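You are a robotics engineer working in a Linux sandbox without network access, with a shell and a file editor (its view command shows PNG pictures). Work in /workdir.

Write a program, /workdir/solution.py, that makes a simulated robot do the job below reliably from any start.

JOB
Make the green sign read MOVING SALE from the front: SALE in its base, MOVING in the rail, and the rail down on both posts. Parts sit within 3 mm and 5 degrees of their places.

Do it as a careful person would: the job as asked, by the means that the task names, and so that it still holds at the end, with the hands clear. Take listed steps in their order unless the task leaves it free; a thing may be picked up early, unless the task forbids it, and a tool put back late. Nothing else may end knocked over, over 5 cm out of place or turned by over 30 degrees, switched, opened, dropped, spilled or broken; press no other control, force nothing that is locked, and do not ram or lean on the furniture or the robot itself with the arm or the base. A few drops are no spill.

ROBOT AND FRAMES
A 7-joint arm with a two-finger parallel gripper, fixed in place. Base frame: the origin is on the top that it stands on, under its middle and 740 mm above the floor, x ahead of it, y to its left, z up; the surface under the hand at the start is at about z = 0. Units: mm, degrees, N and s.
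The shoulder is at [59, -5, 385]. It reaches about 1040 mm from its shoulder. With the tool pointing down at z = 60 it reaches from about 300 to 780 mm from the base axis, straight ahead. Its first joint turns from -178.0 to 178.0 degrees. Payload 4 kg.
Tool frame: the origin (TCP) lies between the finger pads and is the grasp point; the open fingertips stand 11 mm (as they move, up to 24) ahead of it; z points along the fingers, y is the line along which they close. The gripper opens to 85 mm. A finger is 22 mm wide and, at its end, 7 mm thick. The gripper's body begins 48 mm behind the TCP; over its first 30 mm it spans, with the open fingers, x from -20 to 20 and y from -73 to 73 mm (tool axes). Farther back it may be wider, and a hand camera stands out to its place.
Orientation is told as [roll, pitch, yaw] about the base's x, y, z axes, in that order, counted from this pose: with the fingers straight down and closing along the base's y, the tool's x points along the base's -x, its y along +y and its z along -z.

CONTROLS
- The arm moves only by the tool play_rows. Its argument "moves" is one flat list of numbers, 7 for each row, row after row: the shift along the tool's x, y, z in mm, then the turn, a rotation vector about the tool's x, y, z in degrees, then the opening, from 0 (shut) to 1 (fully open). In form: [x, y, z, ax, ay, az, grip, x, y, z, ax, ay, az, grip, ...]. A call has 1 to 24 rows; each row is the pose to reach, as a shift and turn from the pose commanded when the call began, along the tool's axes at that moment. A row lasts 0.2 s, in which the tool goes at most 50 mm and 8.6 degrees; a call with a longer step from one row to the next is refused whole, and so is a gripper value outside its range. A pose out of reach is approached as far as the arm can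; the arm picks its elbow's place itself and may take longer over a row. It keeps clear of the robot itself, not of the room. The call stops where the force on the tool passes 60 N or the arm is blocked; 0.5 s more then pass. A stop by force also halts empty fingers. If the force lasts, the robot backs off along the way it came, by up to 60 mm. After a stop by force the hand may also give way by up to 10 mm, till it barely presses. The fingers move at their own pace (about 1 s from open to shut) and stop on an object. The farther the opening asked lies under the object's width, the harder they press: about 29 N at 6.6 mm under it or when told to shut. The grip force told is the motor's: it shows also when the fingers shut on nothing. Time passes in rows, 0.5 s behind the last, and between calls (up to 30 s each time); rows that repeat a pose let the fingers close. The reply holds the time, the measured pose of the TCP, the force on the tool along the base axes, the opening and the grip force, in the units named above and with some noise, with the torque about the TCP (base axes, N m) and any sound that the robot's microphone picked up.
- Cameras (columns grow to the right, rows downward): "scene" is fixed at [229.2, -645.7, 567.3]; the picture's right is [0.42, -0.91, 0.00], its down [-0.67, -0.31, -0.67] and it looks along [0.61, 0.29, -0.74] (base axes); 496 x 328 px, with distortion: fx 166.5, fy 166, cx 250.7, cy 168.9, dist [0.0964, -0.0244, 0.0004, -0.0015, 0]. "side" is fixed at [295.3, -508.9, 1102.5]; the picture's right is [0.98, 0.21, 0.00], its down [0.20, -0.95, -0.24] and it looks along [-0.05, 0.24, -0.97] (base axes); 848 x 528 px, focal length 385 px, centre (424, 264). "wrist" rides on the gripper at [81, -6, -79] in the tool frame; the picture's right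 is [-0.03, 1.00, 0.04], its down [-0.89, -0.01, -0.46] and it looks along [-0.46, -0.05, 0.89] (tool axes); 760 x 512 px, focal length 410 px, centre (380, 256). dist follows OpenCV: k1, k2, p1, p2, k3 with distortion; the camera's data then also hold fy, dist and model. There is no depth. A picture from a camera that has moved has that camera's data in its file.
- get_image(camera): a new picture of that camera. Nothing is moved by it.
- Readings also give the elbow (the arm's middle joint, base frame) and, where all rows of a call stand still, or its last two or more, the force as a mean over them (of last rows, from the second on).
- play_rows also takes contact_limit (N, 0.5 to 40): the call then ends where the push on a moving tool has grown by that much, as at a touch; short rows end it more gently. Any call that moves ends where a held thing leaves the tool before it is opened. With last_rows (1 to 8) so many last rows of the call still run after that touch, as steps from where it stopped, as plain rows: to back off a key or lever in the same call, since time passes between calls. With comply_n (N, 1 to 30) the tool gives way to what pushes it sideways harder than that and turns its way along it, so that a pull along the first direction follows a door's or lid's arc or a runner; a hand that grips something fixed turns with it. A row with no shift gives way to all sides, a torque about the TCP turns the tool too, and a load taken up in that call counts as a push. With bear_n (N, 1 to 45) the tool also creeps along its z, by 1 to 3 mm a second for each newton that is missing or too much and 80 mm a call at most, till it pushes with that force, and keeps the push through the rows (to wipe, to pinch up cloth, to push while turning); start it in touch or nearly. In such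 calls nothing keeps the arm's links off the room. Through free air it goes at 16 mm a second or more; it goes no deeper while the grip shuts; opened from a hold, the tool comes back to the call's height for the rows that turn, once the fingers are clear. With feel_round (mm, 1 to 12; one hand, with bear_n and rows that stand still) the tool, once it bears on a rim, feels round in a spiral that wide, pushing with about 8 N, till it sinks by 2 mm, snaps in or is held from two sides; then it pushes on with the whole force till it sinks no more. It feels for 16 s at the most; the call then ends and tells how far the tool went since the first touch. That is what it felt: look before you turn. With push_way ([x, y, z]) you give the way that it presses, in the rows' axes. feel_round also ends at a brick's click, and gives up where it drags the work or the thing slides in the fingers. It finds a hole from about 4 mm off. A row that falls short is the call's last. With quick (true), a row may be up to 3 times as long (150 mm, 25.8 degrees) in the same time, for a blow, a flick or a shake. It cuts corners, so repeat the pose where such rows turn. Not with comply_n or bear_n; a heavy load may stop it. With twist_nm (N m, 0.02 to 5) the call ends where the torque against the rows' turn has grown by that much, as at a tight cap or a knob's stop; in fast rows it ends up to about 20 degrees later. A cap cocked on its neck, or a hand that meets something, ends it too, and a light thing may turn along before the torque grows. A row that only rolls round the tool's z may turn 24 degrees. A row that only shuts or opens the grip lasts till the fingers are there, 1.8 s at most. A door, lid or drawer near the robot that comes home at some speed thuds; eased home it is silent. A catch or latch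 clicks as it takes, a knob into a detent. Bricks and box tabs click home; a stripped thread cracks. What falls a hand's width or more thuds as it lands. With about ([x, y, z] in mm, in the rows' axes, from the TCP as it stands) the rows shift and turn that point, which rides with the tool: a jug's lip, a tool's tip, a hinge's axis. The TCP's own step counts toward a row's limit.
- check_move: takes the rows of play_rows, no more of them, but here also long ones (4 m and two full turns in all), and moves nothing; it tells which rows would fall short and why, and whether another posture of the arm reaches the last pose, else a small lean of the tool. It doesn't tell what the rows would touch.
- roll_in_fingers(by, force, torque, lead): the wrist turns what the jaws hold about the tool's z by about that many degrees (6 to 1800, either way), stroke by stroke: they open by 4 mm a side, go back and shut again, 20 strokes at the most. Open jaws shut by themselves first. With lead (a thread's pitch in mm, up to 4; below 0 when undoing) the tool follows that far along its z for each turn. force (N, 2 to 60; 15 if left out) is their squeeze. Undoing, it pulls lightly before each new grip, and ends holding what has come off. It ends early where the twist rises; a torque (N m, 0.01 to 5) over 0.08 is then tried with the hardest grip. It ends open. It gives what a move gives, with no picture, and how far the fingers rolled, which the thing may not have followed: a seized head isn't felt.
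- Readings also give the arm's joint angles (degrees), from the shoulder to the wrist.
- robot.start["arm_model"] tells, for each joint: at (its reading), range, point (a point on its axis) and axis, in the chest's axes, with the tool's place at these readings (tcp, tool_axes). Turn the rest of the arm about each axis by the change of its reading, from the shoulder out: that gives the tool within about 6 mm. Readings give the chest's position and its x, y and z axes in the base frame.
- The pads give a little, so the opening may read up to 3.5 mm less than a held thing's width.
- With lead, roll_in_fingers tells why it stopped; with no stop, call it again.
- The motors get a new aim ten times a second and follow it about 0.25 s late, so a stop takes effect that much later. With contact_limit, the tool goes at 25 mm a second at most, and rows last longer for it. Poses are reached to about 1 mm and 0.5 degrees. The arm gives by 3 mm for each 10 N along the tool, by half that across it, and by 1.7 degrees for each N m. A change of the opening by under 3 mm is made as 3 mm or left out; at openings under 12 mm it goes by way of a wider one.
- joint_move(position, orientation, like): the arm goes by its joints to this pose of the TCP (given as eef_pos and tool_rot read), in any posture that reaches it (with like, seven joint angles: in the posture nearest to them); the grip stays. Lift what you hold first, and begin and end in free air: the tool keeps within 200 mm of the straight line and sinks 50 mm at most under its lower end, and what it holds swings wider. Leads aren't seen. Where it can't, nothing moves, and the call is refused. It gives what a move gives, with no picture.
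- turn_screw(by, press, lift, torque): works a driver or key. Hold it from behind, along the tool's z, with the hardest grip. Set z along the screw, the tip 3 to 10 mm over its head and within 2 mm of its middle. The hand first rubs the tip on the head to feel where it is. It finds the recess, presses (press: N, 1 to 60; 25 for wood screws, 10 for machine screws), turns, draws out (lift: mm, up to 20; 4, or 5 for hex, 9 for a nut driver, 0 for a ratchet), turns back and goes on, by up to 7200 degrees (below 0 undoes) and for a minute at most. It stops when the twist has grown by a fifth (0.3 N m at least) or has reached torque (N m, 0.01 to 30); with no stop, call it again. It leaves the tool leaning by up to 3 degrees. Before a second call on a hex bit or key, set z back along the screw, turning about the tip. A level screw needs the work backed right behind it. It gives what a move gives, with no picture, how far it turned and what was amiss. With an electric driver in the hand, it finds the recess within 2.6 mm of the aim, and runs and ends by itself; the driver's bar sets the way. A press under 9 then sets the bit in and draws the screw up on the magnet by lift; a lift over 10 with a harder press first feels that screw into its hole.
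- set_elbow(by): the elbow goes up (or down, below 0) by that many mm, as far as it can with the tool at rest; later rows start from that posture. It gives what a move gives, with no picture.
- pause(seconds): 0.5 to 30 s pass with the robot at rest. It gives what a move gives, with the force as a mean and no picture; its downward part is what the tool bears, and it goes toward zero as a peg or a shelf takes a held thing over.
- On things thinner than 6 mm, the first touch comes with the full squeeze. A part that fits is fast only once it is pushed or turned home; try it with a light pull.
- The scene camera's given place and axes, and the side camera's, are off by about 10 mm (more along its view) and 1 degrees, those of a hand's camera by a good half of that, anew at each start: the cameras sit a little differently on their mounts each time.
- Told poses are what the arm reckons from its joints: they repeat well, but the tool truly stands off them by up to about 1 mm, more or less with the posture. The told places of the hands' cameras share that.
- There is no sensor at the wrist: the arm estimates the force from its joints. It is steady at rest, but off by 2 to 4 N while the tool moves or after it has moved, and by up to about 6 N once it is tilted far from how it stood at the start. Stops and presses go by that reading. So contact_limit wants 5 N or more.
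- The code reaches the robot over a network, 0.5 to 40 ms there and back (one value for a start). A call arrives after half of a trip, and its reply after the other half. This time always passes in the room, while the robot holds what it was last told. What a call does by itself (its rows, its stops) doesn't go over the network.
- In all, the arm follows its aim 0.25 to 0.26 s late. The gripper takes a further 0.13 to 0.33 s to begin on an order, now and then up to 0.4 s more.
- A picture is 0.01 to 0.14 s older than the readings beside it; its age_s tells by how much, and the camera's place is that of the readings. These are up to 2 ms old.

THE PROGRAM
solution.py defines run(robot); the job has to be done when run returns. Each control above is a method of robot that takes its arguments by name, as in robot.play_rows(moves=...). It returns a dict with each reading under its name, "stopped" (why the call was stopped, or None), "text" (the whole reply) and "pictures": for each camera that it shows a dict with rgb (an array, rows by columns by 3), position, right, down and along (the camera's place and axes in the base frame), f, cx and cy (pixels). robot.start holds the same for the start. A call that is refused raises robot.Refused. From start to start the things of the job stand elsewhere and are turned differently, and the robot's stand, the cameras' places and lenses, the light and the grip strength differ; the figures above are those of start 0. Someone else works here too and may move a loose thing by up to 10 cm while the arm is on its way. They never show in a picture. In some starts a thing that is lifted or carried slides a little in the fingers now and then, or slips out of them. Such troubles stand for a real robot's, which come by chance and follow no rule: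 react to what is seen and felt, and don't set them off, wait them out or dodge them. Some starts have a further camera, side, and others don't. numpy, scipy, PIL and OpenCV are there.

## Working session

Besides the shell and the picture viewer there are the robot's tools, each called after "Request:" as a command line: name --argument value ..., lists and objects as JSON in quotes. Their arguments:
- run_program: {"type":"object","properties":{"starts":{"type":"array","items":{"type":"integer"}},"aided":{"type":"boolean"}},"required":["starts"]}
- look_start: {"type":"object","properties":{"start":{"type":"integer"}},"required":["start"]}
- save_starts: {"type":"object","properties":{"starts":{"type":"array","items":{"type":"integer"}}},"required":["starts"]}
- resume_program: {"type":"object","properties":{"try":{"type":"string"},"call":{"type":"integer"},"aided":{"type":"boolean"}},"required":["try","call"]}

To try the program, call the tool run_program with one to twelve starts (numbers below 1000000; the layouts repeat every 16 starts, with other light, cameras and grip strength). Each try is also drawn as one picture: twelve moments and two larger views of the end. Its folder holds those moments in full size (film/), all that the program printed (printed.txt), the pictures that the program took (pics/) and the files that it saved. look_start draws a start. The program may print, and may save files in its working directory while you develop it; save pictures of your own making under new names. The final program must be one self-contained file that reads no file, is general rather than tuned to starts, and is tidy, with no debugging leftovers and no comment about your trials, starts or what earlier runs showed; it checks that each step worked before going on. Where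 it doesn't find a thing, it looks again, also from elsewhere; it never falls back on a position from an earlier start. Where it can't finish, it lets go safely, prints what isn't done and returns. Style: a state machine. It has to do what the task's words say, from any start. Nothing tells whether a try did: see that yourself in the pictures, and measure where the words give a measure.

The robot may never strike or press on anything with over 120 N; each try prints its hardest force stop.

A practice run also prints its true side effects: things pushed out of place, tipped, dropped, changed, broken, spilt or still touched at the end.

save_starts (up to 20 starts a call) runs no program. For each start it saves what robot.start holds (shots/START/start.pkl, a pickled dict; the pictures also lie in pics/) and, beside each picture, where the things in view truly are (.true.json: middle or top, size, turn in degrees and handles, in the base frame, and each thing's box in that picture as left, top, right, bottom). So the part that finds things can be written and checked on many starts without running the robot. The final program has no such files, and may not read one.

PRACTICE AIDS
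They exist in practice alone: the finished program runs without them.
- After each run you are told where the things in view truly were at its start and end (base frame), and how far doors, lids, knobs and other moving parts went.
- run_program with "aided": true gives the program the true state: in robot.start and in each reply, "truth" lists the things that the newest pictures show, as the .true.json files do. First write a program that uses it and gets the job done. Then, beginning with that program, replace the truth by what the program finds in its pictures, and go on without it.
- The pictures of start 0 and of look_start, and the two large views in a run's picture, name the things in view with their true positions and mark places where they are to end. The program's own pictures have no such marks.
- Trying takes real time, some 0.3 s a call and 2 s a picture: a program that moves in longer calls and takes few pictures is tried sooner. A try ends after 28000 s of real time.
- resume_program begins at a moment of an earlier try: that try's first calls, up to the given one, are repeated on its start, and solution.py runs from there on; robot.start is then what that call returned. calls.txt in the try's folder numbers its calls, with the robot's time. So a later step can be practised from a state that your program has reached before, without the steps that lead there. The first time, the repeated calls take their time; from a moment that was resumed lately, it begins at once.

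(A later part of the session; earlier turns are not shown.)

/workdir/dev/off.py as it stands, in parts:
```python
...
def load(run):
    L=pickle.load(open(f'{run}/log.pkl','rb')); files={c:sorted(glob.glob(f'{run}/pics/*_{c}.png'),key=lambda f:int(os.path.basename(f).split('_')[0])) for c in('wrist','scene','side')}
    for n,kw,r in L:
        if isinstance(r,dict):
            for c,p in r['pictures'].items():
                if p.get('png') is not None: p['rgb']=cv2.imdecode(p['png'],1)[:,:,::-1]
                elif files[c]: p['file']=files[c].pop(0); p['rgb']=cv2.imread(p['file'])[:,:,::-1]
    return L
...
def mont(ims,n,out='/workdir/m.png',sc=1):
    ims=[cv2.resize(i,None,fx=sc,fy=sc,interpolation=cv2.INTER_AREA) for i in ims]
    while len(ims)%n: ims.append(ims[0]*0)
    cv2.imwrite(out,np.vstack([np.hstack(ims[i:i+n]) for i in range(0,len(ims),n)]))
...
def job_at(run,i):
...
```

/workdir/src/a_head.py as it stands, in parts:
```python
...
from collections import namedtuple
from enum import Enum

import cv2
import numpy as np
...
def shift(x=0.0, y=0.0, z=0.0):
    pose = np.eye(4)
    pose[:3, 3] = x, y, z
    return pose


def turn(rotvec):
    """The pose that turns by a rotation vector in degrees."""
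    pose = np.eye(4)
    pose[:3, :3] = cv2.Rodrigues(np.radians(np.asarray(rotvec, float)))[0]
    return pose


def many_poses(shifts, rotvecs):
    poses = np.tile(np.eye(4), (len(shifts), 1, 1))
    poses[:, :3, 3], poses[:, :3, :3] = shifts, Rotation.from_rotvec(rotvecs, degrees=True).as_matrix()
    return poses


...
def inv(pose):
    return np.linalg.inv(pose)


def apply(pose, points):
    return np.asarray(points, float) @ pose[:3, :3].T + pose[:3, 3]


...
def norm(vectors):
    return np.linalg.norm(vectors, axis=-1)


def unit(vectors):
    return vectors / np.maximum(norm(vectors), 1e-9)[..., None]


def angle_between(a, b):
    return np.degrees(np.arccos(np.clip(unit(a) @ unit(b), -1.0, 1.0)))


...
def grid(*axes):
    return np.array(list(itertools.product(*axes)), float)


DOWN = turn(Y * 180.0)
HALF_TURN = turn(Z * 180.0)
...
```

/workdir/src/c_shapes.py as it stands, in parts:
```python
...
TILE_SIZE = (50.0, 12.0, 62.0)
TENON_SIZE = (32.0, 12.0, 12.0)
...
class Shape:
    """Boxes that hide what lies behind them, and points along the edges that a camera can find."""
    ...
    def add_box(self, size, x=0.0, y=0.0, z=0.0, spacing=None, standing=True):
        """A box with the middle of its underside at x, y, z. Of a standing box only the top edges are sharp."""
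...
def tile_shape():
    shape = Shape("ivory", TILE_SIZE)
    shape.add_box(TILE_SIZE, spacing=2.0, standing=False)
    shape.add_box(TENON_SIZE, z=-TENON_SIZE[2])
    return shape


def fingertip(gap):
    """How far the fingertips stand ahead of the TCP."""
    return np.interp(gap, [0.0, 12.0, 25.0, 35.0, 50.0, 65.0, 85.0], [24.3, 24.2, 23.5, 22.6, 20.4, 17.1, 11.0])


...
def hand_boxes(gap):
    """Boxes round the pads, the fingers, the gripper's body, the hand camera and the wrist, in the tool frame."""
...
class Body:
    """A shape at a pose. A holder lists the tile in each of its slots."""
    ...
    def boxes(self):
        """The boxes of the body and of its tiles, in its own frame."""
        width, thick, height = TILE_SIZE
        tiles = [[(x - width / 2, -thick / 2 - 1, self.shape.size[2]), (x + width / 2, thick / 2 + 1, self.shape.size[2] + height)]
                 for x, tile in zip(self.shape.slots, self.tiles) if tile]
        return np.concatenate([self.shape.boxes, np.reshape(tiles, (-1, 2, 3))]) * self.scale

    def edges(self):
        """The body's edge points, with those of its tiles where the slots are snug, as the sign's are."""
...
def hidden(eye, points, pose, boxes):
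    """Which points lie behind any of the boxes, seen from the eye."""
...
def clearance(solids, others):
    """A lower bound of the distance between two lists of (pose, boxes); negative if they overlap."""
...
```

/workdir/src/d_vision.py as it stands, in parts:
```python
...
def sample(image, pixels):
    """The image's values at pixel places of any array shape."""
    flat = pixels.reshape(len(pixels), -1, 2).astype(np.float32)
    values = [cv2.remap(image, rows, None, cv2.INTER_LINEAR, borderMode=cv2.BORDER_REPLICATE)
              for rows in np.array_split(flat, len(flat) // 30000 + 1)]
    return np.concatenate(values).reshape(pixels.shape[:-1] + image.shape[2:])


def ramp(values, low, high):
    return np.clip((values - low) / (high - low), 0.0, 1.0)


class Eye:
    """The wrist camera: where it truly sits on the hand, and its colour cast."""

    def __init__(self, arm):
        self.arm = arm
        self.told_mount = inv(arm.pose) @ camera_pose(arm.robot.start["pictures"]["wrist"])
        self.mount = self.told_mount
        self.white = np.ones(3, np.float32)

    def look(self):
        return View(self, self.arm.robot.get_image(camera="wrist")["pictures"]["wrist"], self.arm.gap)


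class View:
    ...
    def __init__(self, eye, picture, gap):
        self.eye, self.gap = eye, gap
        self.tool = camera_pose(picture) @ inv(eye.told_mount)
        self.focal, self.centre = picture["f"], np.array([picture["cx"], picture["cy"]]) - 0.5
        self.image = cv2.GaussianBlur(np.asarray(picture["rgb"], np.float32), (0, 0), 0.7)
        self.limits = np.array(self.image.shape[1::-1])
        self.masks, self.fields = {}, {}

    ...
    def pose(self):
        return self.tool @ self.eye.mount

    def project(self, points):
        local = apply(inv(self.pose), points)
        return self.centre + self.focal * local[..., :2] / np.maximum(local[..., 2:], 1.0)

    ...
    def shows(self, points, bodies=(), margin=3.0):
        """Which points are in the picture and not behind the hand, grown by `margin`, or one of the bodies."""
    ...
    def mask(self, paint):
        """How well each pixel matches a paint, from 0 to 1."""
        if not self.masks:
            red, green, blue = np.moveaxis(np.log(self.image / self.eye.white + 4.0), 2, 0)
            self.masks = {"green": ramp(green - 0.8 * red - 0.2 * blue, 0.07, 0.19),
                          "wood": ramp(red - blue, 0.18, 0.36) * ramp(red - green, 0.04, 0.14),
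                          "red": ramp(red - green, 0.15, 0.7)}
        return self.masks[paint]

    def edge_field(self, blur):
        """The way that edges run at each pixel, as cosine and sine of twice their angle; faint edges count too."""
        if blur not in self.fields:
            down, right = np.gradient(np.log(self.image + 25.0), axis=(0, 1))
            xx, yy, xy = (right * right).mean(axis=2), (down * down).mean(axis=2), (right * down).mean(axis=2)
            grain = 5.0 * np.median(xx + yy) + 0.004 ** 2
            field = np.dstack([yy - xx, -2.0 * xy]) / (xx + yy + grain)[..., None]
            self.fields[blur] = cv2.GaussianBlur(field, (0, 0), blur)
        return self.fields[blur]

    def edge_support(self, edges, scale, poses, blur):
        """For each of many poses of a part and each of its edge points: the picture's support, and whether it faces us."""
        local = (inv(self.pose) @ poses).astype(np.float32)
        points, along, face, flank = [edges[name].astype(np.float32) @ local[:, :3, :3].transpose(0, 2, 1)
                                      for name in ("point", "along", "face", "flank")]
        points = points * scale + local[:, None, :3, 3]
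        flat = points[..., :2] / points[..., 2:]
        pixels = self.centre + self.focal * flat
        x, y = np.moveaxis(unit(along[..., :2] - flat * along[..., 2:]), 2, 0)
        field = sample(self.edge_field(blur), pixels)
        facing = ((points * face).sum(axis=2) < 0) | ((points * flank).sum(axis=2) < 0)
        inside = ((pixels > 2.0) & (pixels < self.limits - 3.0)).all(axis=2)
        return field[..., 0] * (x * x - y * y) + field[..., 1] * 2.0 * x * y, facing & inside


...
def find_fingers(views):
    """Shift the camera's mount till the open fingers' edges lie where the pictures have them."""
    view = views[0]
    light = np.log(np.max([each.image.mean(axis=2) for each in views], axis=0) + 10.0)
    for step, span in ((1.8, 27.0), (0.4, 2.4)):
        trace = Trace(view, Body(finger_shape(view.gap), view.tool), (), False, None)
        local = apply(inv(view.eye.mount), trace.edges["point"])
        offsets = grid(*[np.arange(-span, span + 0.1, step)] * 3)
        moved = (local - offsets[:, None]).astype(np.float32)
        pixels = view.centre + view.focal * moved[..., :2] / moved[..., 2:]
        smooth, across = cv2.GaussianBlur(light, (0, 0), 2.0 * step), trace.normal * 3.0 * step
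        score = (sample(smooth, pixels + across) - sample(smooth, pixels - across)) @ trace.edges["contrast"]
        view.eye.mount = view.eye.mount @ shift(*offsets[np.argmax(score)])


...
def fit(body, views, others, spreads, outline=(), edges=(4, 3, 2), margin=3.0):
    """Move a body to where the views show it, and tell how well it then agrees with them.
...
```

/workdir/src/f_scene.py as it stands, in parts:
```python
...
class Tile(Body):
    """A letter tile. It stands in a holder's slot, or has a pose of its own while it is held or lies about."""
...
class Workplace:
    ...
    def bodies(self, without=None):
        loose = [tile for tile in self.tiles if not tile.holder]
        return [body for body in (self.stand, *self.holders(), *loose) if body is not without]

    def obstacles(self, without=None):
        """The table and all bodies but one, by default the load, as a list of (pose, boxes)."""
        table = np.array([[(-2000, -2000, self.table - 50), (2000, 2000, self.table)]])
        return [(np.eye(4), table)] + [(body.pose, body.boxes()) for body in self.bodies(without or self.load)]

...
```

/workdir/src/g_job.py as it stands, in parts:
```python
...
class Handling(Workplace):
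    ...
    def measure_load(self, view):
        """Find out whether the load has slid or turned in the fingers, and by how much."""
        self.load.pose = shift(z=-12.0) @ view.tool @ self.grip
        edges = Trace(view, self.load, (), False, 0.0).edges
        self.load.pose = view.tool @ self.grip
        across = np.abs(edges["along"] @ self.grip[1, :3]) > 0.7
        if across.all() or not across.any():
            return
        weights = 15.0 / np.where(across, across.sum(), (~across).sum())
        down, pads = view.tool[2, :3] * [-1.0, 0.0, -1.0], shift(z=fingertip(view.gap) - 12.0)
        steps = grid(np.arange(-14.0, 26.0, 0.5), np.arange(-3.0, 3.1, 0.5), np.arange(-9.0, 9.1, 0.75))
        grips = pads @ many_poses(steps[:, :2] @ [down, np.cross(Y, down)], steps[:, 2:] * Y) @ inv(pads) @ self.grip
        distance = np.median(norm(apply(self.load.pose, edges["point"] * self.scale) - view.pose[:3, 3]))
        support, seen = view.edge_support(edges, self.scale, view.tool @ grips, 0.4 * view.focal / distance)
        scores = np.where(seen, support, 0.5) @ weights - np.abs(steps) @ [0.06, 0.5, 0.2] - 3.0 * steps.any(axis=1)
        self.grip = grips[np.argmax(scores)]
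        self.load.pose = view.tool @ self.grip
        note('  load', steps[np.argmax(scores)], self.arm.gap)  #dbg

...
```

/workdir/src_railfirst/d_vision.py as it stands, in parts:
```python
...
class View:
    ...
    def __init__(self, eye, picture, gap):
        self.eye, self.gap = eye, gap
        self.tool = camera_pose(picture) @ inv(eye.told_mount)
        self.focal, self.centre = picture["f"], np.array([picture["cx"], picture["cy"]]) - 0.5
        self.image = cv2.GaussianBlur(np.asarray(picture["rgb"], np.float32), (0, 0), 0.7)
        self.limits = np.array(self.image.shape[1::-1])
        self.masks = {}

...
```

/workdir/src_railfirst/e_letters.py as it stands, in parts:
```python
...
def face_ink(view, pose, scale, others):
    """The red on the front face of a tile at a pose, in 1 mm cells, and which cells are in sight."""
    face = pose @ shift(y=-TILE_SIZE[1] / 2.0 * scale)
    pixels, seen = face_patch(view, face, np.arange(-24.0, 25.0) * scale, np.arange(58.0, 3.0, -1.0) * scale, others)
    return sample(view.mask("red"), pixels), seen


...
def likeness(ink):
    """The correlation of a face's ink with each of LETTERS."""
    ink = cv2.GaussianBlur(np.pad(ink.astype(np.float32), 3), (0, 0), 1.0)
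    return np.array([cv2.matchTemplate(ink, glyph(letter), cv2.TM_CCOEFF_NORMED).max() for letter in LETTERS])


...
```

View /workdir/m.png

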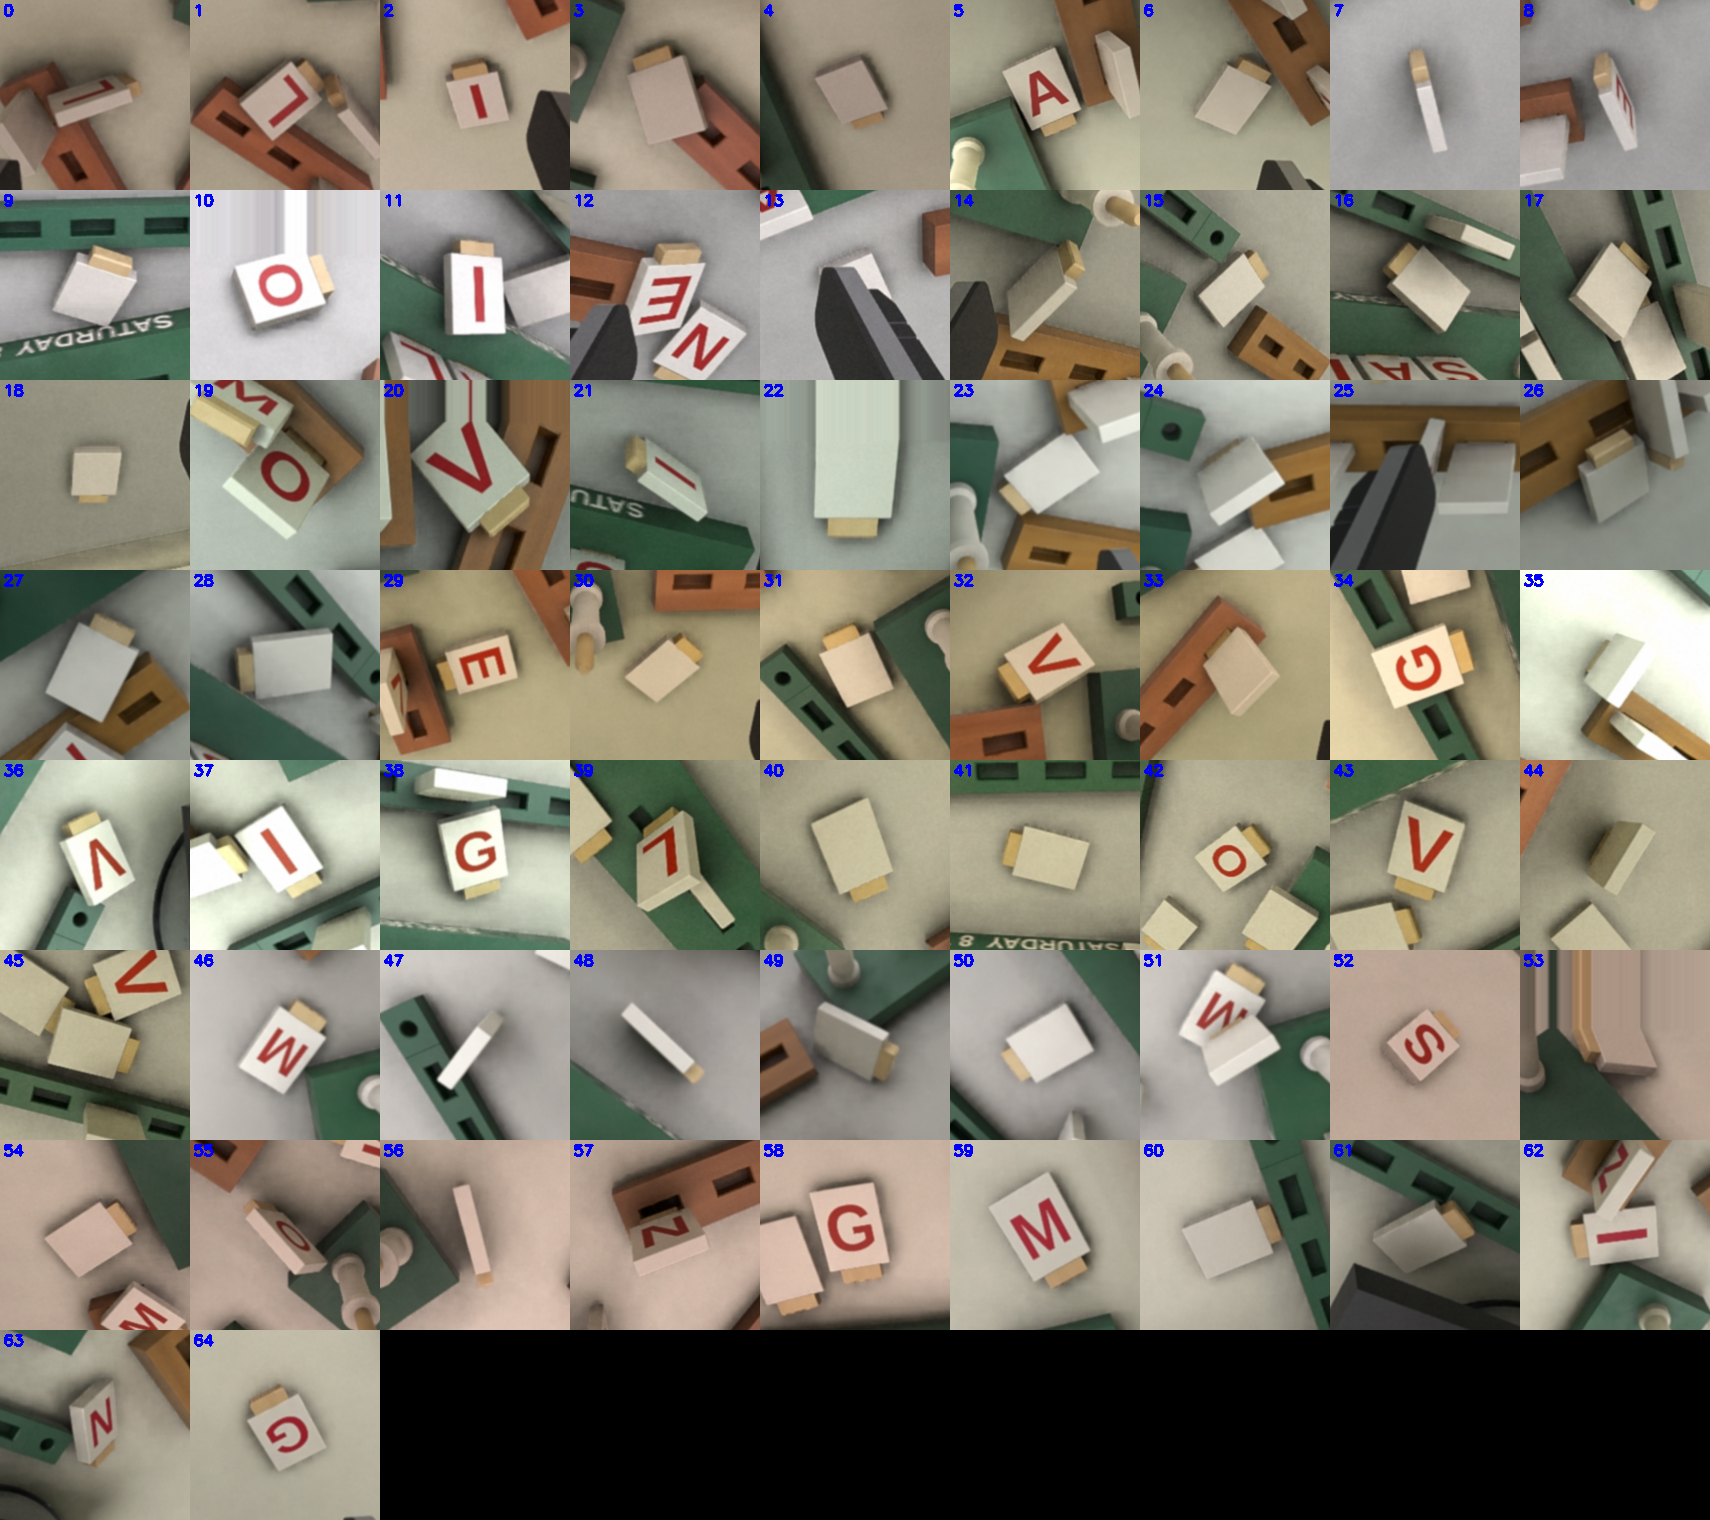

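```bash
cd /workdir && python3 - <<'E'
p='src/d_vision.py'; s=open(p).read()
s=s.replace('''                          "red": ramp(red - green, 0.15, 0.7)}
''','''                          "red": ramp(red - green, 0.15, 0.7)}
            light = ramp(green - np.percentile(green, 70), -1.0, -0.7)
            self.masks["ivory"] = light * (1.0 - self.masks["green"]) * (1.0 - ramp(red - blue, 0.25, 0.45))
''')
s=s.replace('''the picture's support, and whether it faces us."""''','''the picture's support, and how well it is seen."""''')
s=s.replace('''        x, y = np.moveaxis(unit(along[..., :2] - flat * along[..., 2:]), 2, 0)
''','''        run = along[..., :2] - flat * along[..., 2:]
        x, y = np.moveaxis(unit(run), 2, 0)
''').replace("2.0 * x * y, facing & inside","2.0 * x * y, norm(run) * (facing & inside)")
open(p,'w').write(s)
E
cat > src/e_search.py <<'E'
# ---------------------------------------------------------------- finding a fallen tile

class TileSearch:
    """Finds a tile, however it lies, in what the known bodies leave unexplained in some views."""

    CENTRED = shift(z=-TILE_SIZE[2] / 2.0)
    MARGIN = np.array([(x, 0, z) for x, z in grid([-21, 0, 21], [4, 31, 58]) if (x, z) != (0, 31)])
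    TENON = grid([-10, 0, 10], [0], [-8])

    def __init__(self, views, bodies, table, scale):
        self.views, self.table, self.scale = views, table, scale
        self.random = np.random.default_rng(0)
        self.edges = tile_shape().edges[2::6]
        self.usable, self.strange = zip(*[self.explain(view, bodies) for view in views])

    def explain(self, view, bodies):
        """Two masks: where the tile's edges could be told from those of known things, and where something is strange."""
        eye, size = view.pose[:3, 3], view.limits // 2
        rays = view.rays(2.0 * grid(range(size[1]), range(size[0]))[:, ::-1] + 0.5)
        ground = eye + rays * ((self.table - 5.0 - eye[2]) / np.minimum(rays[:, 2], -0.05))[:, None]

        def covered(solids, margin):
            mask = np.any([hidden(eye, ground, pose, boxes + [[-margin], [margin]]) for pose, boxes in solids], axis=0)
            return cv2.resize(mask.reshape(size[1], -1).astype(np.float32), tuple(view.limits.tolist()))

        parts = [(body.pose, body.boxes(), int(bool(body.tiles))) for body in bodies] + [(view.tool, hand_boxes(view.gap)[:8], 0)]
        painted = [(pose, boxes[:count]) for pose, boxes, count in parts]
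        clear = 1.0 - covered([(pose, boxes[count:]) for pose, boxes, count in parts], 3.0)
        bare, paint = clear * (1.0 - covered(painted, 2.0)), clear * covered(painted, -2.0)
        return bare + paint, bare * ramp(norm(view.edge_field(1.0)), 0.3, 0.6) + 0.3 * paint * view.mask("ivory")

    def suspects(self, spot, radius, count):
        """The points within a radius of a spot round which the views show the most that is strange."""
        points = grid(*[np.arange(-radius, radius, 6.0)] * 2, [10.0, 25.0, 40.0, 55.0]) + [*spot[:2], self.table]
        total, seen = np.zeros((2, len(points)))
        for view, usable, strange in zip(self.views, self.usable, self.strange):
            blur = 24.0 * view.focal / (view.pose[2, 3] - self.table)
            near = cv2.GaussianBlur(np.dstack([strange, usable]), (0, 0), blur, borderType=cv2.BORDER_CONSTANT)
            strangeness, sight = sample(near, view.project(points)).T * view.shows(points)
            total, seen = total + np.sqrt(strangeness * sight), seen + sight
        evidence = total / (seen + 0.5)
        for _ in range(count):
            point = points[np.argmax(evidence)]
            evidence[norm((points - point)[:, :2]) < 35.0] = 0.0
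            yield point

    def scores(self, poses, blur):
        """How well the views support each of many poses of the tile."""
        total = np.zeros(len(poses))
        points = np.concatenate([self.MARGIN, self.TENON]) * self.scale @ poses[:, :3, :3].transpose(0, 2, 1) + poses[:, None, :3, 3]
        for view, usable in zip(self.views, self.usable):
            support, seen = view.edge_support(self.edges, self.scale, poses, blur, usable)
            margin, tenon = np.split(view.project(points), [len(self.MARGIN)], axis=1)
            total += (support * seen).sum(axis=1) * np.hypot(1.0, blur / 2.0)
            total -= 0.7 * sample(usable * (1.0 - view.mask("ivory")), margin).sum(axis=1)
            total += 0.5 * sample(view.mask("wood") - 0.5, tenon).sum(axis=1)
        return total - np.maximum(0.0, self.table + 2.0 - points[..., 2].min(axis=1))

    def best_near(self, point):
        """Score and pose of the best supported tile round a point: random poses, of which the best breed."""
        turns = Rotation.from_quat(self.random.normal(size=(40000, 4))).as_rotvec(degrees=True)
        poses = many_poses(self.random.normal(point, 11.0, turns.shape), turns)
        for blur, keep in ((4.0, 800), (4.0, 400), (4.0, 200), (2.5, 200), (2.5, 100), (1.5, 60), (1.5, 20), (1.0, 10)):
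            parents = poses[np.argsort(-self.scores(self.uncentred(poses), blur))[:keep]]
            parents = np.concatenate([parents, parents[:keep // 4] @ DOWN, parents[:keep // 8] @ turn(Y * 90.0)])
            steps = self.random.normal(size=(2, 8 * len(parents), 3)) * blur
            poses = np.concatenate([parents, np.repeat(parents, 8, axis=0) @ many_poses(0.6 * steps[0], 1.8 * steps[1])])
        return max(zip(self.scores(self.uncentred(poses), 1.0), self.uncentred(poses)), key=first)

    def uncentred(self, poses):
        return poses @ shift(z=-TILE_SIZE[2] / 2.0 * self.scale)


E
python3 - <<'E'
p='/workdir/src/d_vision.py'; s=open(p).read()
s=s.replace("def edge_support(self, edges, scale, poses, blur):","def edge_support(self, edges, scale, poses, field):").replace("field = sample(self.edge_field(blur), pixels)","field = sample(field, pixels)")
a=s.index("    def edge_field"); b=s.index("    def edge_support")
s=s[:a]+'''    def edge_field(self, blur, mask=1.0):
        """The way that edges run at each pixel, as cosine and sine of twice their angle; faint edges count too."""
        light = np.log(self.image + 25.0)
        down, right = np.gradient(light - cv2.GaussianBlur(light, (0, 0), 4.0) * HP, axis=(0, 1))
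        xx, yy, xy = (right * right).mean(axis=2), (down * down).mean(axis=2), (right * down).mean(axis=2)
        grain = 5.0 * np.median(xx + yy) + 0.004 ** 2
        field = np.dstack([yy - xx, -2.0 * xy]) * (mask / (cv2.dilate(xx + yy, np.ones((DIL, DIL))) + grain))[..., None]
        return cv2.GaussianBlur(field, (0, 0), blur)

'''+s[b:]
s=s.replace("class Eye:","HP,DIL=0.0,1  #dbg\nclass Eye:")
open(p,'w').write(s)
p='/workdir/src/e_search.py'; s=open(p).read()
s=s.replace("poses, blur, usable)","poses, view.edge_field(blur, usable))").replace("    CENTRED = shift(z=-TILE_SIZE[2] / 2.0)\n","")
open(p,'w').write(s)
p='/workdir/src/g_job.py'; s=open(p).read()
s=s.replace("view.tool @ grips, 0.4 * view.focal / distance)","view.tool @ grips, view.edge_field(0.4 * view.focal / distance))")
open(p,'w').write(s)
E
cat > dev/dropcase.py <<'E'
exec(open('dev/off.py').read())
def case(n):
    d=pickle.load(open(f'dev/drops/{n:03}.pkl','rb')); j,_=job_at(d['run'],d['K'][0]); V=[job_at(d['run'],i)[1] for i in d['K']]
    j.tiles=[t for t in j.tiles if t.holder]; extra=[]
    for o in d['old']:
        b=Body(Shape(),shift(*o['centre'][:2],0)); b.shape.boxes=np.array([[(-30,-30,j.table),(30,30,o['foot_top_z'][1])]],float); extra.append(b)
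    d['near']=min([norm(np.array(o['centre'])-d['truth']['centre']) for o in d['old']]+[999])
    return d,j,V,extra
E
cat > /tmp/t12.py <<'E'
exec(open('dev/dropcase.py').read())
ims=[]
for n in map(int,sys.argv[1:]):
    d,j,V,extra=case(n)
    k=min(range(len(V)),key=lambda k:norm(V[k].project(np.array(d['truth']['centre']))-V[k].centre))
    ims.append(V[k].image[:,:,::-1].astype(np.uint8))
    for HP,DIL in ((0,1),(1,9)):
        t0=time.time(); s=TileSearch(V[k:k+1],j.bodies()+extra,j.table,j.scale); print(time.time()-t0)
        ims.append((np.dstack([1-s.usable[0],s.strange[0],norm(V[k].edge_field(1.0))])*255).astype(np.uint8))
mont(ims,3,sc=.7)
E
python3 /tmp/t12.py 4 28 56
```

```text
1.0996928215026855
1.0639116764068604
1.0867750644683838
1.0246543884277344
1.0082359313964844
0.9926235675811768
```

View /workdir/m.png

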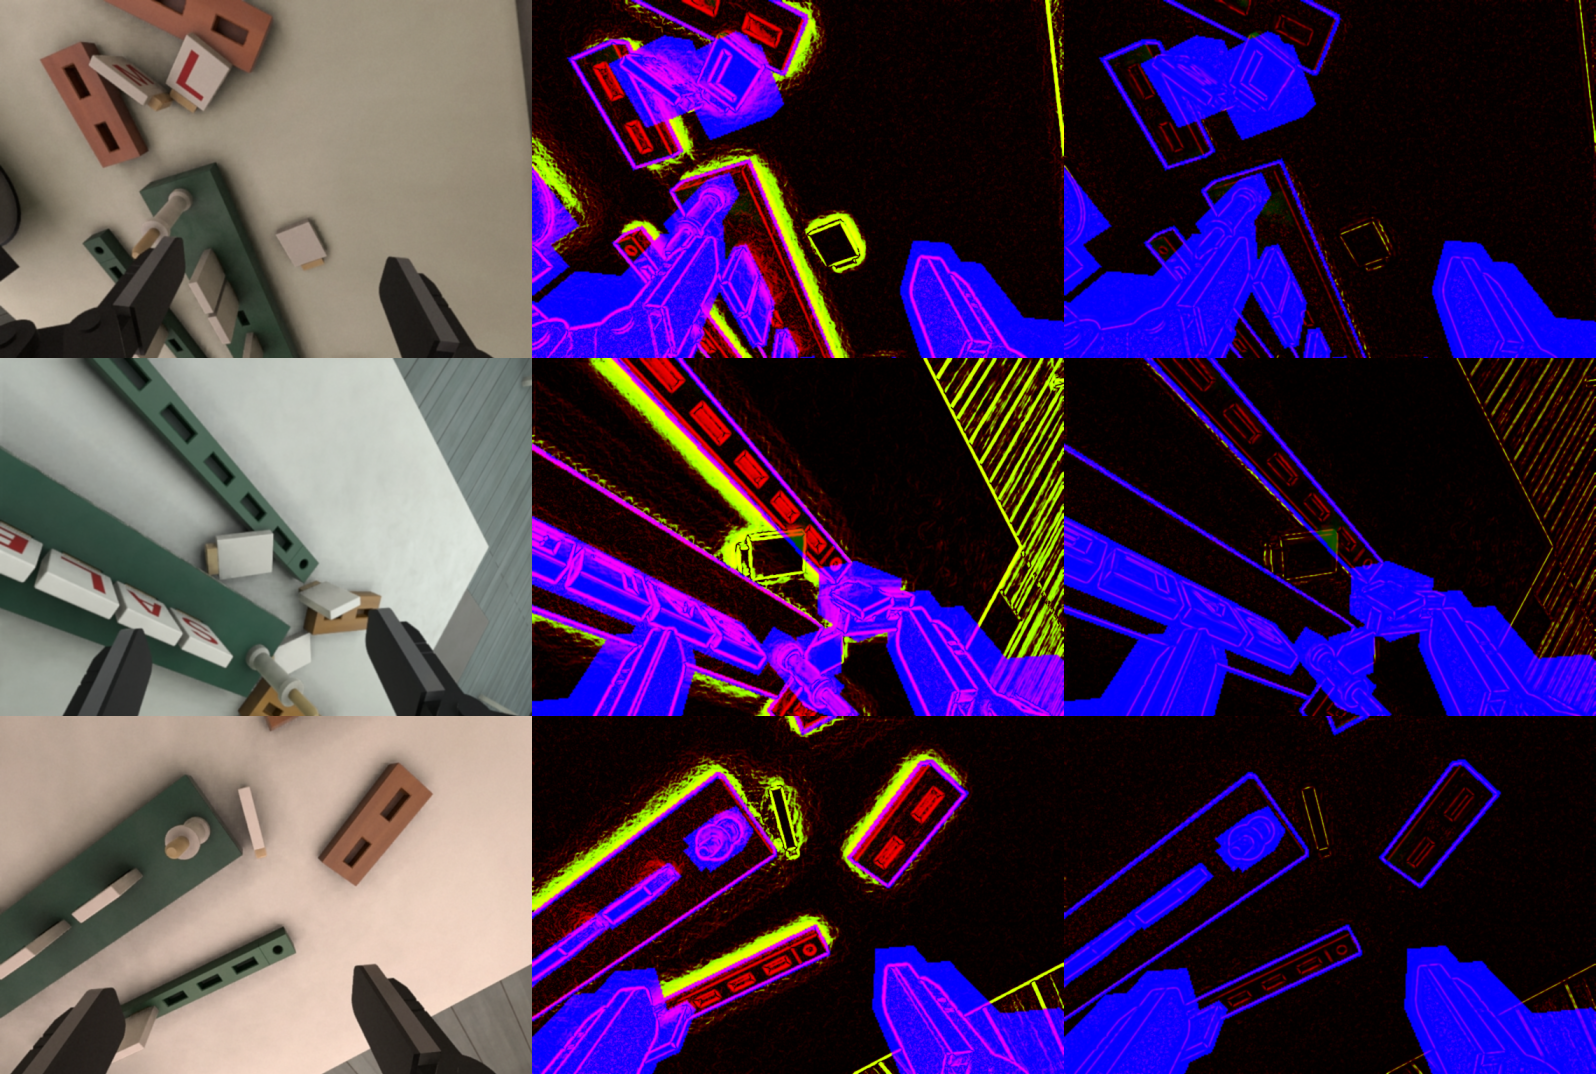

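```bash
cd /workdir && python3 - <<'E'
p='/workdir/src/d_vision.py'; s=open(p).read()
a=s.index("    def edge_field"); b=s.index("    def edge_support")
s=s[:a]+'''    @cached_property
    def edge_field(self):
        """The way that crisp edges run at each pixel, as cosine and sine of twice their angle; faint ones count too."""
        light = np.log(self.image + 25.0)
        down, right = np.gradient(light - blurred(light, 4.0), axis=(0, 1))
        xx, yy, xy = (right * right).mean(axis=2), (down * down).mean(axis=2), (right * down).mean(axis=2)
        grain = 5.0 * np.median(xx + yy) + 0.004 ** 2
        return np.dstack([yy - xx, -2.0 * xy]) * (1.6 / (cv2.dilate(xx + yy, np.ones((5, 5))) + grain))[..., None]

'''+s[b:]
s=s.replace("HP,DIL=0.0,1  #dbg\n","").replace("self.masks, self.fields = {}, {}","self.masks = {}")
s=s.replace("def ramp(",'''def blurred(image, blur):
    return cv2.GaussianBlur(image, (0, 0), blur)


def ramp(''').replace('cv2.GaussianBlur(np.asarray(picture["rgb"], np.float32), (0, 0), 0.7)','blurred(np.asarray(picture["rgb"], np.float32), 0.7)').replace("cv2.GaussianBlur(light, (0, 0), 2.0 * step)","blurred(light, 2.0 * step)")
open(p,'w').write(s)
p='/workdir/src/e_letters.py'; s=open(p).read()
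s=s.replace("cv2.GaussianBlur(np.pad(ink.astype(np.float32), 3), (0, 0), 1.0)","blurred(np.pad(ink.astype(np.float32), 3), 1.0)")
open(p,'w').write(s)
p='/workdir/src/a_head.py'; s=open(p).read()
s=s.replace("from enum import Enum\n","from enum import Enum\nfrom functools import cached_property\n")
open(p,'w').write(s)
p='/workdir/src/e_search.py'; s=open(p).read()
s=s.replace("view.edge_field(blur, usable))","blurred(view.edge_field * usable[..., None], blur))").replace("norm(view.edge_field(1.0))","norm(blurred(view.edge_field, 1.0))")
a=s.index("            blur = 24.0"); b=s.index("        for _ in range(count)")
s=s[:a]+'''            blur, shown = 24.0 * view.focal / (view.pose[2, 3] - self.table), view.shows(points)
            maps = np.dstack([blurred(strange, blur), blurred(strange, 2.5 * blur), blurred(usable, blur)])
            near, far, sight = sample(maps, view.project(points)).T * shown
            total, seen = total + (np.sqrt(near) - np.sqrt(far)), seen + sight
        evidence = total / (seen + 0.7)
'''+s[b:]
open(p,'w').write(s)
p='/workdir/src/g_job.py'; s=open(p).read()
s=s.replace("view.edge_field(0.4 * view.focal / distance))","blurred(view.edge_field, 0.4 * view.focal / distance))")
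open(p,'w').write(s)
E
cat > /tmp/t13.py <<'E'
exec(open('dev/dropcase.py').read())
cv2.setNumThreads(1)
def one(n):
    d,j,V,extra=case(n)
    if d['near']<70: return
    t0=time.time(); s=TileSearch(V,j.bodies()+extra,j.table,j.scale); c=np.array(d['truth']['centre'])
    P=list(s.suspects(d['spot'],260,6)); t1=time.time()
    k=int(np.argmin([norm(p-c) for p in P])); vis=[round(float(sample(blurred(u,15),v.project(c[None]))[0]*v.shows(c[None])[0]),1) for v,u in zip(V,s.usable)]
    R=[s.best_near(P[i]) for i in (k,1 if k==0 else 0)]
    e=apply(R[0][1],[0,0,25*j.scale])-c
    print(n,vis,'rank',k,(P[k]-c).round(),'score %.0f vs %.0f'%(R[0][0],R[1][0]),'err',e.round(1),'tilt',d['truth']['tilt'],round(angle_between(R[0][1][:3,2],Z)),'%.0fs %.0fs'%(t1-t0,time.time()-t1),'' if norm(e)<4 else 'BAD',flush=True)
from multiprocessing import Pool
with Pool(2) as p: p.map(one,list(map(int,sys.argv[1:])) or range(65),chunksize=4)
E
OMP_NUM_THREADS=1 OPENBLAS_NUM_THREADS=1 python3 /tmp/t13.py | sort -n
```

```text
0 [1.0, 1.0, 0.8, 0.9] rank 0 [4. 3. 7.] score 50 vs 42 err [-0.   1.  -0.7] tilt 64 63 4s 4s 
2 [1.0, 1.0, 0.6, 1.0] rank 0 [10.  2.  4.] score 57 vs 39 err [ 1.6  1.  -3. ] tilt 90 89 5s 4s 
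3 [0.9, 0.4, 0.9, 0.9] rank 0 [  2. -16. -11.] score 56 vs 58 err [-8.  -6.1  4.5] tilt 68 115 5s 4s BAD
4 [1.0, 1.0, 0.0, 0.0] rank 1 [ 12. -12.   4.] score 45 vs 45 err [-0.9  0.8  0.3] tilt 90 91 5s 4s 
5 [1.0, 1.0, 1.0, 0.9] rank 0 [2. 3. 4.] score 45 vs 42 err [ 0.3 -0.2 -1.7] tilt 90 89 4s 4s 
6 [1.0, 1.0, 1.0, 1.0] rank 0 [20.  8.  4.] score 56 vs 56 err [ 0.5  0.7 -1.3] tilt 90 87 4s 4s 
7 [1.0, 1.0, 1.0, 1.0] rank 0 [ 5. -5.  3.] score 51 vs 50 err [ 1.1  0.  -0.5] tilt 90 92 4s 4s 
8 [1.0, 1.0, 1.0, 1.0] rank 0 [ 1. -8.  3.] score 44 vs 4 err [ 1.  -1.8 -0.5] tilt 90 90 4s 4s 
9 [1.0, 1.0, 1.0, 1.0] rank 0 [ 7. -2. -5.] score 59 vs 56 err [ 1.  -0.5 -0.4] tilt 109 109 4s 4s 
10 [0.0, 0.0, 1.0, 1.0] rank 0 [  0. -15.   6.] score 42 vs 38 err [ 1.2 -1.6 -1.4] tilt 90 88 4s 4s 
13 [1.0, 0.0, 0.0, 0.0] rank 0 [-15.  18.   6.] score 19 vs 6 err [2.3 0.9 3.7] tilt 90 95 5s 4s BAD
14 [1.0, 0.2, 1.0, 1.0] rank 0 [  5.  -6. -10.] score 33 vs 31 err [-0.3 -0.3  0.6] tilt 108 105 4s 4s 
15 [1.0, 1.0, 1.0, 1.0] rank 0 [  7. -10.   3.] score 54 vs 49 err [  4.6 -10.9  -0.1] tilt 90 91 4s 4s BAD
16 [0.9, 0.6, 0.9, 0.9] rank 0 [14. -3.  2.] score 56 vs 55 err [-0.4  0.3  0.7] tilt 71 72 4s 4s 
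18 [1.0, 1.0, 0.0, 0.0] rank 2 [14. -6.  3.] score 28 vs 29 err [-0.7 -0.2  1. ] tilt 90 90 5s 4s 
20 [0.8, 0.9, 0.0, 0.8] rank 0 [  7. -11.   1.] score 36 vs 25 err [-0.5 -0.2 -1.2] tilt 111 110 4s 4s 
21 [1.0, 1.0, 1.0, 1.0] rank 0 [ 4. -1.  0.] score 50 vs 42 err [ 1.   1.4 -0. ] tilt 90 87 4s 4s 
22 [1.0, 1.0, 1.0, 1.0] rank 0 [ -5. -23.   3.] score 61 vs 62 err [-0.1  0.3 -0.9] tilt 90 89 5s 4s 
23 [1.0, 1.0, 0.6, 1.0] rank 1 [-21.  11.   3.] score 66 vs 63 err [ 0.2 -0.1 -1.4] tilt 90 87 4s 4s 
24 [0.9, 0.8, 0.8, 0.9] rank 0 [ 2. -6.  2.] score 44 vs 10 err [ 0.8  0.  -0.9] tilt 0 1 4s 4s 
25 [0.4, 0.0, 0.4, 0.0] rank 0 [ 8. -9.  7.] score 22 vs 14 err [-8.6  8.7  0.3] tilt 90 88 4s 4s BAD
27 [1.0, 0.9, 1.0, 1.0] rank 4 [  4. -10.  -9.] score 51 vs 50 err [-1.3 -1.5  2.2] tilt 80 84 5s 4s 
28 [1.0, 1.0, 1.0, 1.0] rank 0 [-15. -21.   6.] score 59 vs 19 err [-0.6 -0.9 -0. ] tilt 75 74 5s 4s 
29 [1.0, 1.0, 1.0, 1.0] rank 1 [ 3. -2.  3.] score 64 vs 10 err [ 0.8 -0.5 -3. ] tilt 90 92 4s 4s 
30 [1.0, 1.0, 1.0, 1.0] rank 1 [  7. -13.   3.] score 69 vs 21 err [ 1.2 -0.6 -0.9] tilt 90 89 4s 4s 
31 [1.0, 1.0, 1.0, 1.0] rank 0 [4. 7. 3.] score 66 vs 64 err [ 0.4  0.  -0.6] tilt 90 88 4s 4s 
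32 [1.0, 1.0, 1.0, 1.0] rank 0 [ 3.  1. -7.] score 60 vs 61 err [ 0.7  0.8 -1. ] tilt 90 90 4s 4s 
33 [0.4, 0.1, 0.0, 0.3] rank 0 [10. -7.  8.] score 27 vs 14 err [-2.   0.9  0.2] tilt 20 26 4s 4s 
34 [0.9, 0.8, 0.9, 0.9] rank 0 [13. -4. -3.] score 58 vs 57 err [ 0.9 -0.5  1.2] tilt 90 95 4s 4s 
35 [1.0, 1.0, 0.9, 1.0] rank 0 [ 12.  -5. -10.] score 35 vs 5 err [ 0.1 -0.3 12. ] tilt 0 179 4s 4s BAD
36 [1.0, 1.0, 0.6, 1.0] rank 0 [-2.  5. -5.] score 53 vs 52 err [0.3 0.6 0.6] tilt 78 77 4s 4s 
38 [1.0, 0.9, 1.0, 1.0] rank 0 [-8. -3. -6.] score 57 vs 57 err [ 0.5 -0.  -0.1] tilt 73 73 5s 4s 
39 [0.7, 0.7, 0.9, 0.4] rank 0 [ 1. -7. -7.] score 34 vs 32 err [ 0.1  0.3 -0.3] tilt 35 35 4s 4s 
40 [1.0, 1.0, 1.0, 1.0] rank 3 [  8. -18.   4.] score 58 vs 57 err [ 0.3 -0.1  0.1] tilt 90 89 4s 4s 
41 [1.0, 1.0, 1.0, 1.0] rank 5 [  2. -16.   4.] score 61 vs 9 err [0.1 0.4 0.9] tilt 90 90 4s 4s 
42 [1.0, 1.0, 1.0, 1.0] rank 0 [13.  7.  4.] score 55 vs 8 err [0.8 0.8 0.3] tilt 90 89 4s 4s 
43 [1.0, 1.0, 1.0, 1.0] rank 0 [9. 2. 4.] score 62 vs 11 err [ 0.1 -0.6  1.6] tilt 90 92 4s 4s 
44 [1.0, 1.0, 1.0, 1.0] rank 2 [-0.  1.  5.] score 39 vs 5 err [0.2 0.  0.8] tilt 0 1 4s 4s 
46 [1.0, 1.0, 1.0, 1.0] rank 0 [ 1. -1.  4.] score 75 vs 73 err [ 0.  -0.2 -0.6] tilt 90 91 4s 4s 
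47 [1.0, 1.0, 1.0, 0.9] rank 0 [-2.  2.  3.] score 45 vs 13 err [ 1.2 -0.4 -0.2] tilt 0 2 4s 4s 
48 [1.0, 1.0, 1.0, 1.0] rank 0 [ 4. -2. -0.] score 52 vs 51 err [ 0.6 -1.2 -0.9] tilt 90 90 4s 4s 
49 [0.9, 0.8, 0.9, 0.9] rank 0 [ 2.  0. -0.] score 59 vs 12 err [-0.3 -0.2 -0. ] tilt 90 92 4s 4s 
50 [1.0, 1.0, 0.9, 1.0] rank 2 [-14. -16.   4.] score 73 vs 73 err [-0.8 -0.9 -0.7] tilt 90 93 4s 4s 
52 [0.0, 1.0, 1.0, 0.0] rank 0 [-6. -6.  5.] score 37 vs 26 err [-1.1  0.8 -0.5] tilt 90 90 4s 4s 
53 [1.0, 0.0, 1.0, 0.0] rank 0 [ 14. -14. -10.] score 31 vs 8 err [ 0.4 -1.2  1.9] tilt 116 119 4s 4s 
55 [1.0, 0.9, 1.0, 1.0] rank 0 [3. 1. 8.] score 38 vs 9 err [-0.9 -0.2  0.7] tilt 55 56 5s 4s 
56 [1.0, 1.0, 1.0, 1.0] rank 0 [3. 9. 2.] score 49 vs 22 err [-1.   1.4 -0.6] tilt 90 89 5s 4s 
57 [0.8, 1.0, 0.9, 0.9] rank 0 [ 1. -2. -0.] score 40 vs 22 err [-0.8 -0.7 11.5] tilt 0 179 5s 4s BAD
59 [1.0, 1.0, 1.0, 1.0] rank 0 [ 3. -0.  4.] score 61 vs 51 err [ 0.7 -0.4 -1.2] tilt 90 88 5s 4s 
60 [1.0, 1.0, 1.0, 1.0] rank 0 [  3. -12.   4.] score 68 vs 1 err [ 0.6 -0.6 -0.5] tilt 90 93 4s 4s 
61 [0.9, 0.5, 1.0, 0.9] rank 1 [ -2. -12. -10.] score 41 vs 6 err [-0.4 -0.3 -0.1] tilt 108 109 4s 4s 
62 [1.0, 1.0, 1.0, 0.8] rank 0 [ 3. -9.  4.] score 53 vs 10 err [ 0.3 -0.9 -0.3] tilt 90 87 4s 4s 
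63 [1.0, 0.0, 0.0, 1.0] rank 0 [ 0. 13.  8.] score 36 vs 34 err [ 0.1 -0.8 -0. ] tilt 90 91 4s 4s 
64 [1.0, 1.0, 1.0, 1.0] rank 0 [11. -1.  4.] score 73 vs 76 err [ 0.4 -0.7 -0.7] tilt 90 93 5s 4s 
```

```bash
cd /workdir && cat > src/e_search.py <<'E'
# ---------------------------------------------------------------- finding a loose tile

class TileSearch:
    """Finds a tile, however it lies, in what the known bodies leave unexplained in some views."""

    BORDER = np.delete(grid([-21, 0, 21], [0], [4, 31, 58]), 4, axis=0)
    TENON = grid([-10, 0, 10], [0], [-8])

    def __init__(self, views, bodies, table, scale):
        self.views, self.table, self.scale = views, table, scale
        self.random = np.random.default_rng(0)
        shape = tile_shape()
        shape.add_box(TENON_SIZE, z=-TENON_SIZE[2], spacing=3.0)
        self.edges = shape.edges[2::6]
        self.masks = [self.explain(view, bodies) for view in views]

    def explain(self, view, bodies):
        """Three masks: where no known edge or upright thing is, where the bare table should be, and what is strange."""
        eye, size = view.pose[:3, 3], view.limits // 2
        rays = view.rays(2.0 * grid(range(size[1]), range(size[0]))[:, ::-1] + 0.5)
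        ground = eye + rays * ((self.table - 5.0 - eye[2]) / np.minimum(rays[:, 2], -0.05))[:, None]

        def covered(solids, margin):
            mask = np.any([hidden(eye, ground, pose, boxes + [[-margin], [margin]]) for pose, boxes in solids], axis=0)
            return cv2.resize(mask.reshape(size[1], -1).astype(np.float32), tuple(view.limits.tolist()))

        blocks = [(body.pose, body.boxes()[:1]) for body in bodies if body.tiles]
        rest = [(body.pose, body.boxes()[1:] if body.tiles else body.boxes()) for body in bodies]
        clear = 1.0 - covered(rest + [(view.tool, hand_boxes(view.gap)[:8])], 3.0)
        bare, painted = clear * (1.0 - covered(blocks, 2.0)), clear * covered(blocks, -2.0)
        lines = ramp(norm(blurred(view.edge_field, 1.0)), 0.3, 0.6)
        return bare + painted, bare, bare * lines + 0.3 * painted * view.mask("ivory")

    def suspects(self, spot, radius, count):
        """The points within a radius of a spot round which the views show the most that is strange."""
        points = grid(*[np.arange(-radius, radius, 6.0)] * 2, [10.0, 25.0, 40.0, 55.0]) + [*spot[:2], self.table]
        total, seen = np.zeros((2, len(points)))
        for view, (usable, _, strange) in zip(self.views, self.masks):
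            blur = 24.0 * view.focal / (view.pose[2, 3] - self.table)
            maps = np.dstack([blurred(strange, blur), blurred(strange, 2.5 * blur), blurred(usable, blur)])
            near, far, sight = sample(maps, view.project(points)).T * view.shows(points)
            total, seen = total + np.sqrt(near) - np.sqrt(far), seen + sight
        evidence = total / (seen + 0.7)
        for _ in range(count):
            point = points[np.argmax(evidence)]
            evidence[norm((points - point)[:, :2]) < 35.0] = -1.0
            yield point

    def scores(self, poses, blur):
        """How well the views support each of many poses of the tile."""
        points = np.concatenate([self.BORDER, self.TENON]) * self.scale
        points = points @ poses[:, :3, :3].transpose(0, 2, 1) + poses[:, None, :3, 3]
        total = np.minimum(0.0, points[..., 2].min(axis=1) - self.table - 2.0)
        for view, (usable, bare, _) in zip(self.views, self.masks):
            if view.shows(points[:50, 0], margin=None).any():
                field = blurred(view.edge_field * usable[..., None], blur) * np.hypot(1.0, blur / 2.0)
                support, seen = view.edge_support(self.edges, self.scale, poses, field)
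                border, tenon = np.split(view.project(points), [len(self.BORDER)], axis=1)
                total += (support * seen).sum(axis=1)
                total += 0.7 * sample(usable * (view.mask("ivory") - 1.0), border).sum(axis=1)
                total += 0.7 * sample(bare * (view.mask("wood") - 0.4), tenon).sum(axis=1)
        return total

    def best_near(self, point):
        """Score and pose of the best supported tile round a point: random poses, of which the best breed."""
        turns = Rotation.from_quat(self.random.normal(size=(40000, 4))).as_rotvec(degrees=True)
        middles = many_poses(self.random.normal(point, 11.0, turns.shape), turns)
        to_origin = inv(tile_middle(self.scale))
        for blur, keep in ((4.0, 800), (4.0, 400), (4.0, 200), (2.5, 200), (2.5, 100), (1.5, 60), (1.5, 20), (1.0, 10)):
            best = middles[np.argsort(-self.scores(middles @ to_origin, blur))[:keep]]
            best = np.concatenate([best, best[:keep // 4] @ DOWN, best[:keep // 8] @ turn(Y * 90.0)])
            steps = self.random.normal(size=(2, 8 * len(best), 3)) * blur
            middles = np.concatenate([best, np.repeat(best, 8, axis=0) @ many_poses(0.6 * steps[0], 1.8 * steps[1])])
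        return max(zip(self.scores(middles @ to_origin, 1.0), middles @ to_origin), key=first)

    def best(self, spot, radius):
        """Score and pose of the best supported tile within a radius of a spot."""
        return max(map(self.best_near, self.suspects(spot, radius, int(np.sqrt(radius / 7.0)))), key=first)


E
python3 - <<'E'
p='/workdir/src/c_shapes.py'; s=open(p).read()
s=s.replace('''def fingertip(gap):''','''def tile_middle(scale):
    return shift(z=TILE_SIZE[2] / 2.0 * scale)


def fingertip(gap):''')
open(p,'w').write(s)
E
cat > /tmp/t14.py <<'E'
exec(open('dev/dropcase.py').read())
cv2.setNumThreads(1)
def one(n):
    d,j,V,extra=case(n)
    if d['near']<70: return
    s=TileSearch(V,j.bodies()+extra,j.table,j.scale); c=np.array(d['truth']['centre'])
    R=sorted(map(s.best_near,s.suspects(d['spot'],280,6)),key=first,reverse=True)
    out=[n]
    false=[r for r in R if norm(apply(r[1],[0,0,25])-c)>45][:1]
    for k,(sc,pose) in enumerate(R[:1]+false):
        t=Tile(j.scale); t.pose=pose
        q=fit(t,V,j.bodies()+extra,[2,2,2,3,3,3],edges=(3,2,2)); m=tile_middle(j.scale)
        ends=np.array([t.pose,t.pose@m@DOWN@inv(m)]); cl=np.array([clearance([(e,t.boxes())],j.obstacles()) for e in ends])
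        out+=['| %.0f q %.2f'%(sc,q),s.scores(ends,1.0).round(),cl.round()]
        if k==0:
            e=apply(t.pose,[0,0,25*j.scale])-c
            ink=[[face_ink(v,p,j.scale,j.bodies()) for v in V] for p in (t.pose,t.pose@HALF_TURN)]
            out+=[e.round(1),round(angle_between(t.pose[:3,2],Z)-d['truth']['tilt'],1),'ink',*['%.2f/%.1f'%(sum((a*b).sum() for a,b in I)/(1+sum(b.sum() for a,b in I)),sum(b.mean() for a,b in I)) for I in ink],'' if norm(e)<4 else 'BAD']; keep=t.pose
    print(*out,flush=True); return n,keep,norm(e)
from multiprocessing import Pool
with Pool(2) as p: R=p.map(one,list(map(int,sys.argv[1:])) or range(65),chunksize=4)
if len(sys.argv)==1: pickle.dump([r for r in R if r],open('dev/dropposes.pkl','wb'))
E
OMP_NUM_THREADS=1 OPENBLAS_NUM_THREADS=1 nohup python3 /tmp/t14.py > /tmp/t14.out 2>&1 &
sleep 2; python3 - <<'E'
import pickle
L=pickle.load(open('/workdir/runs/015_start17/log.pkl','rb'))
for i,(n,kw,r) in enumerate(L):
    if isinstance(r,dict) and n=='get_image' and 120<i<190: print(i,len(r.get('truth',[])),end='; ')
E
```

```text
122 16; 127 14; 132 14; 140 14; 143 14; 148 14; 151 14; 154 14; 159 14; 167 0; 170 0; 173 0; 176 0; 181 0; 186 0; 
```

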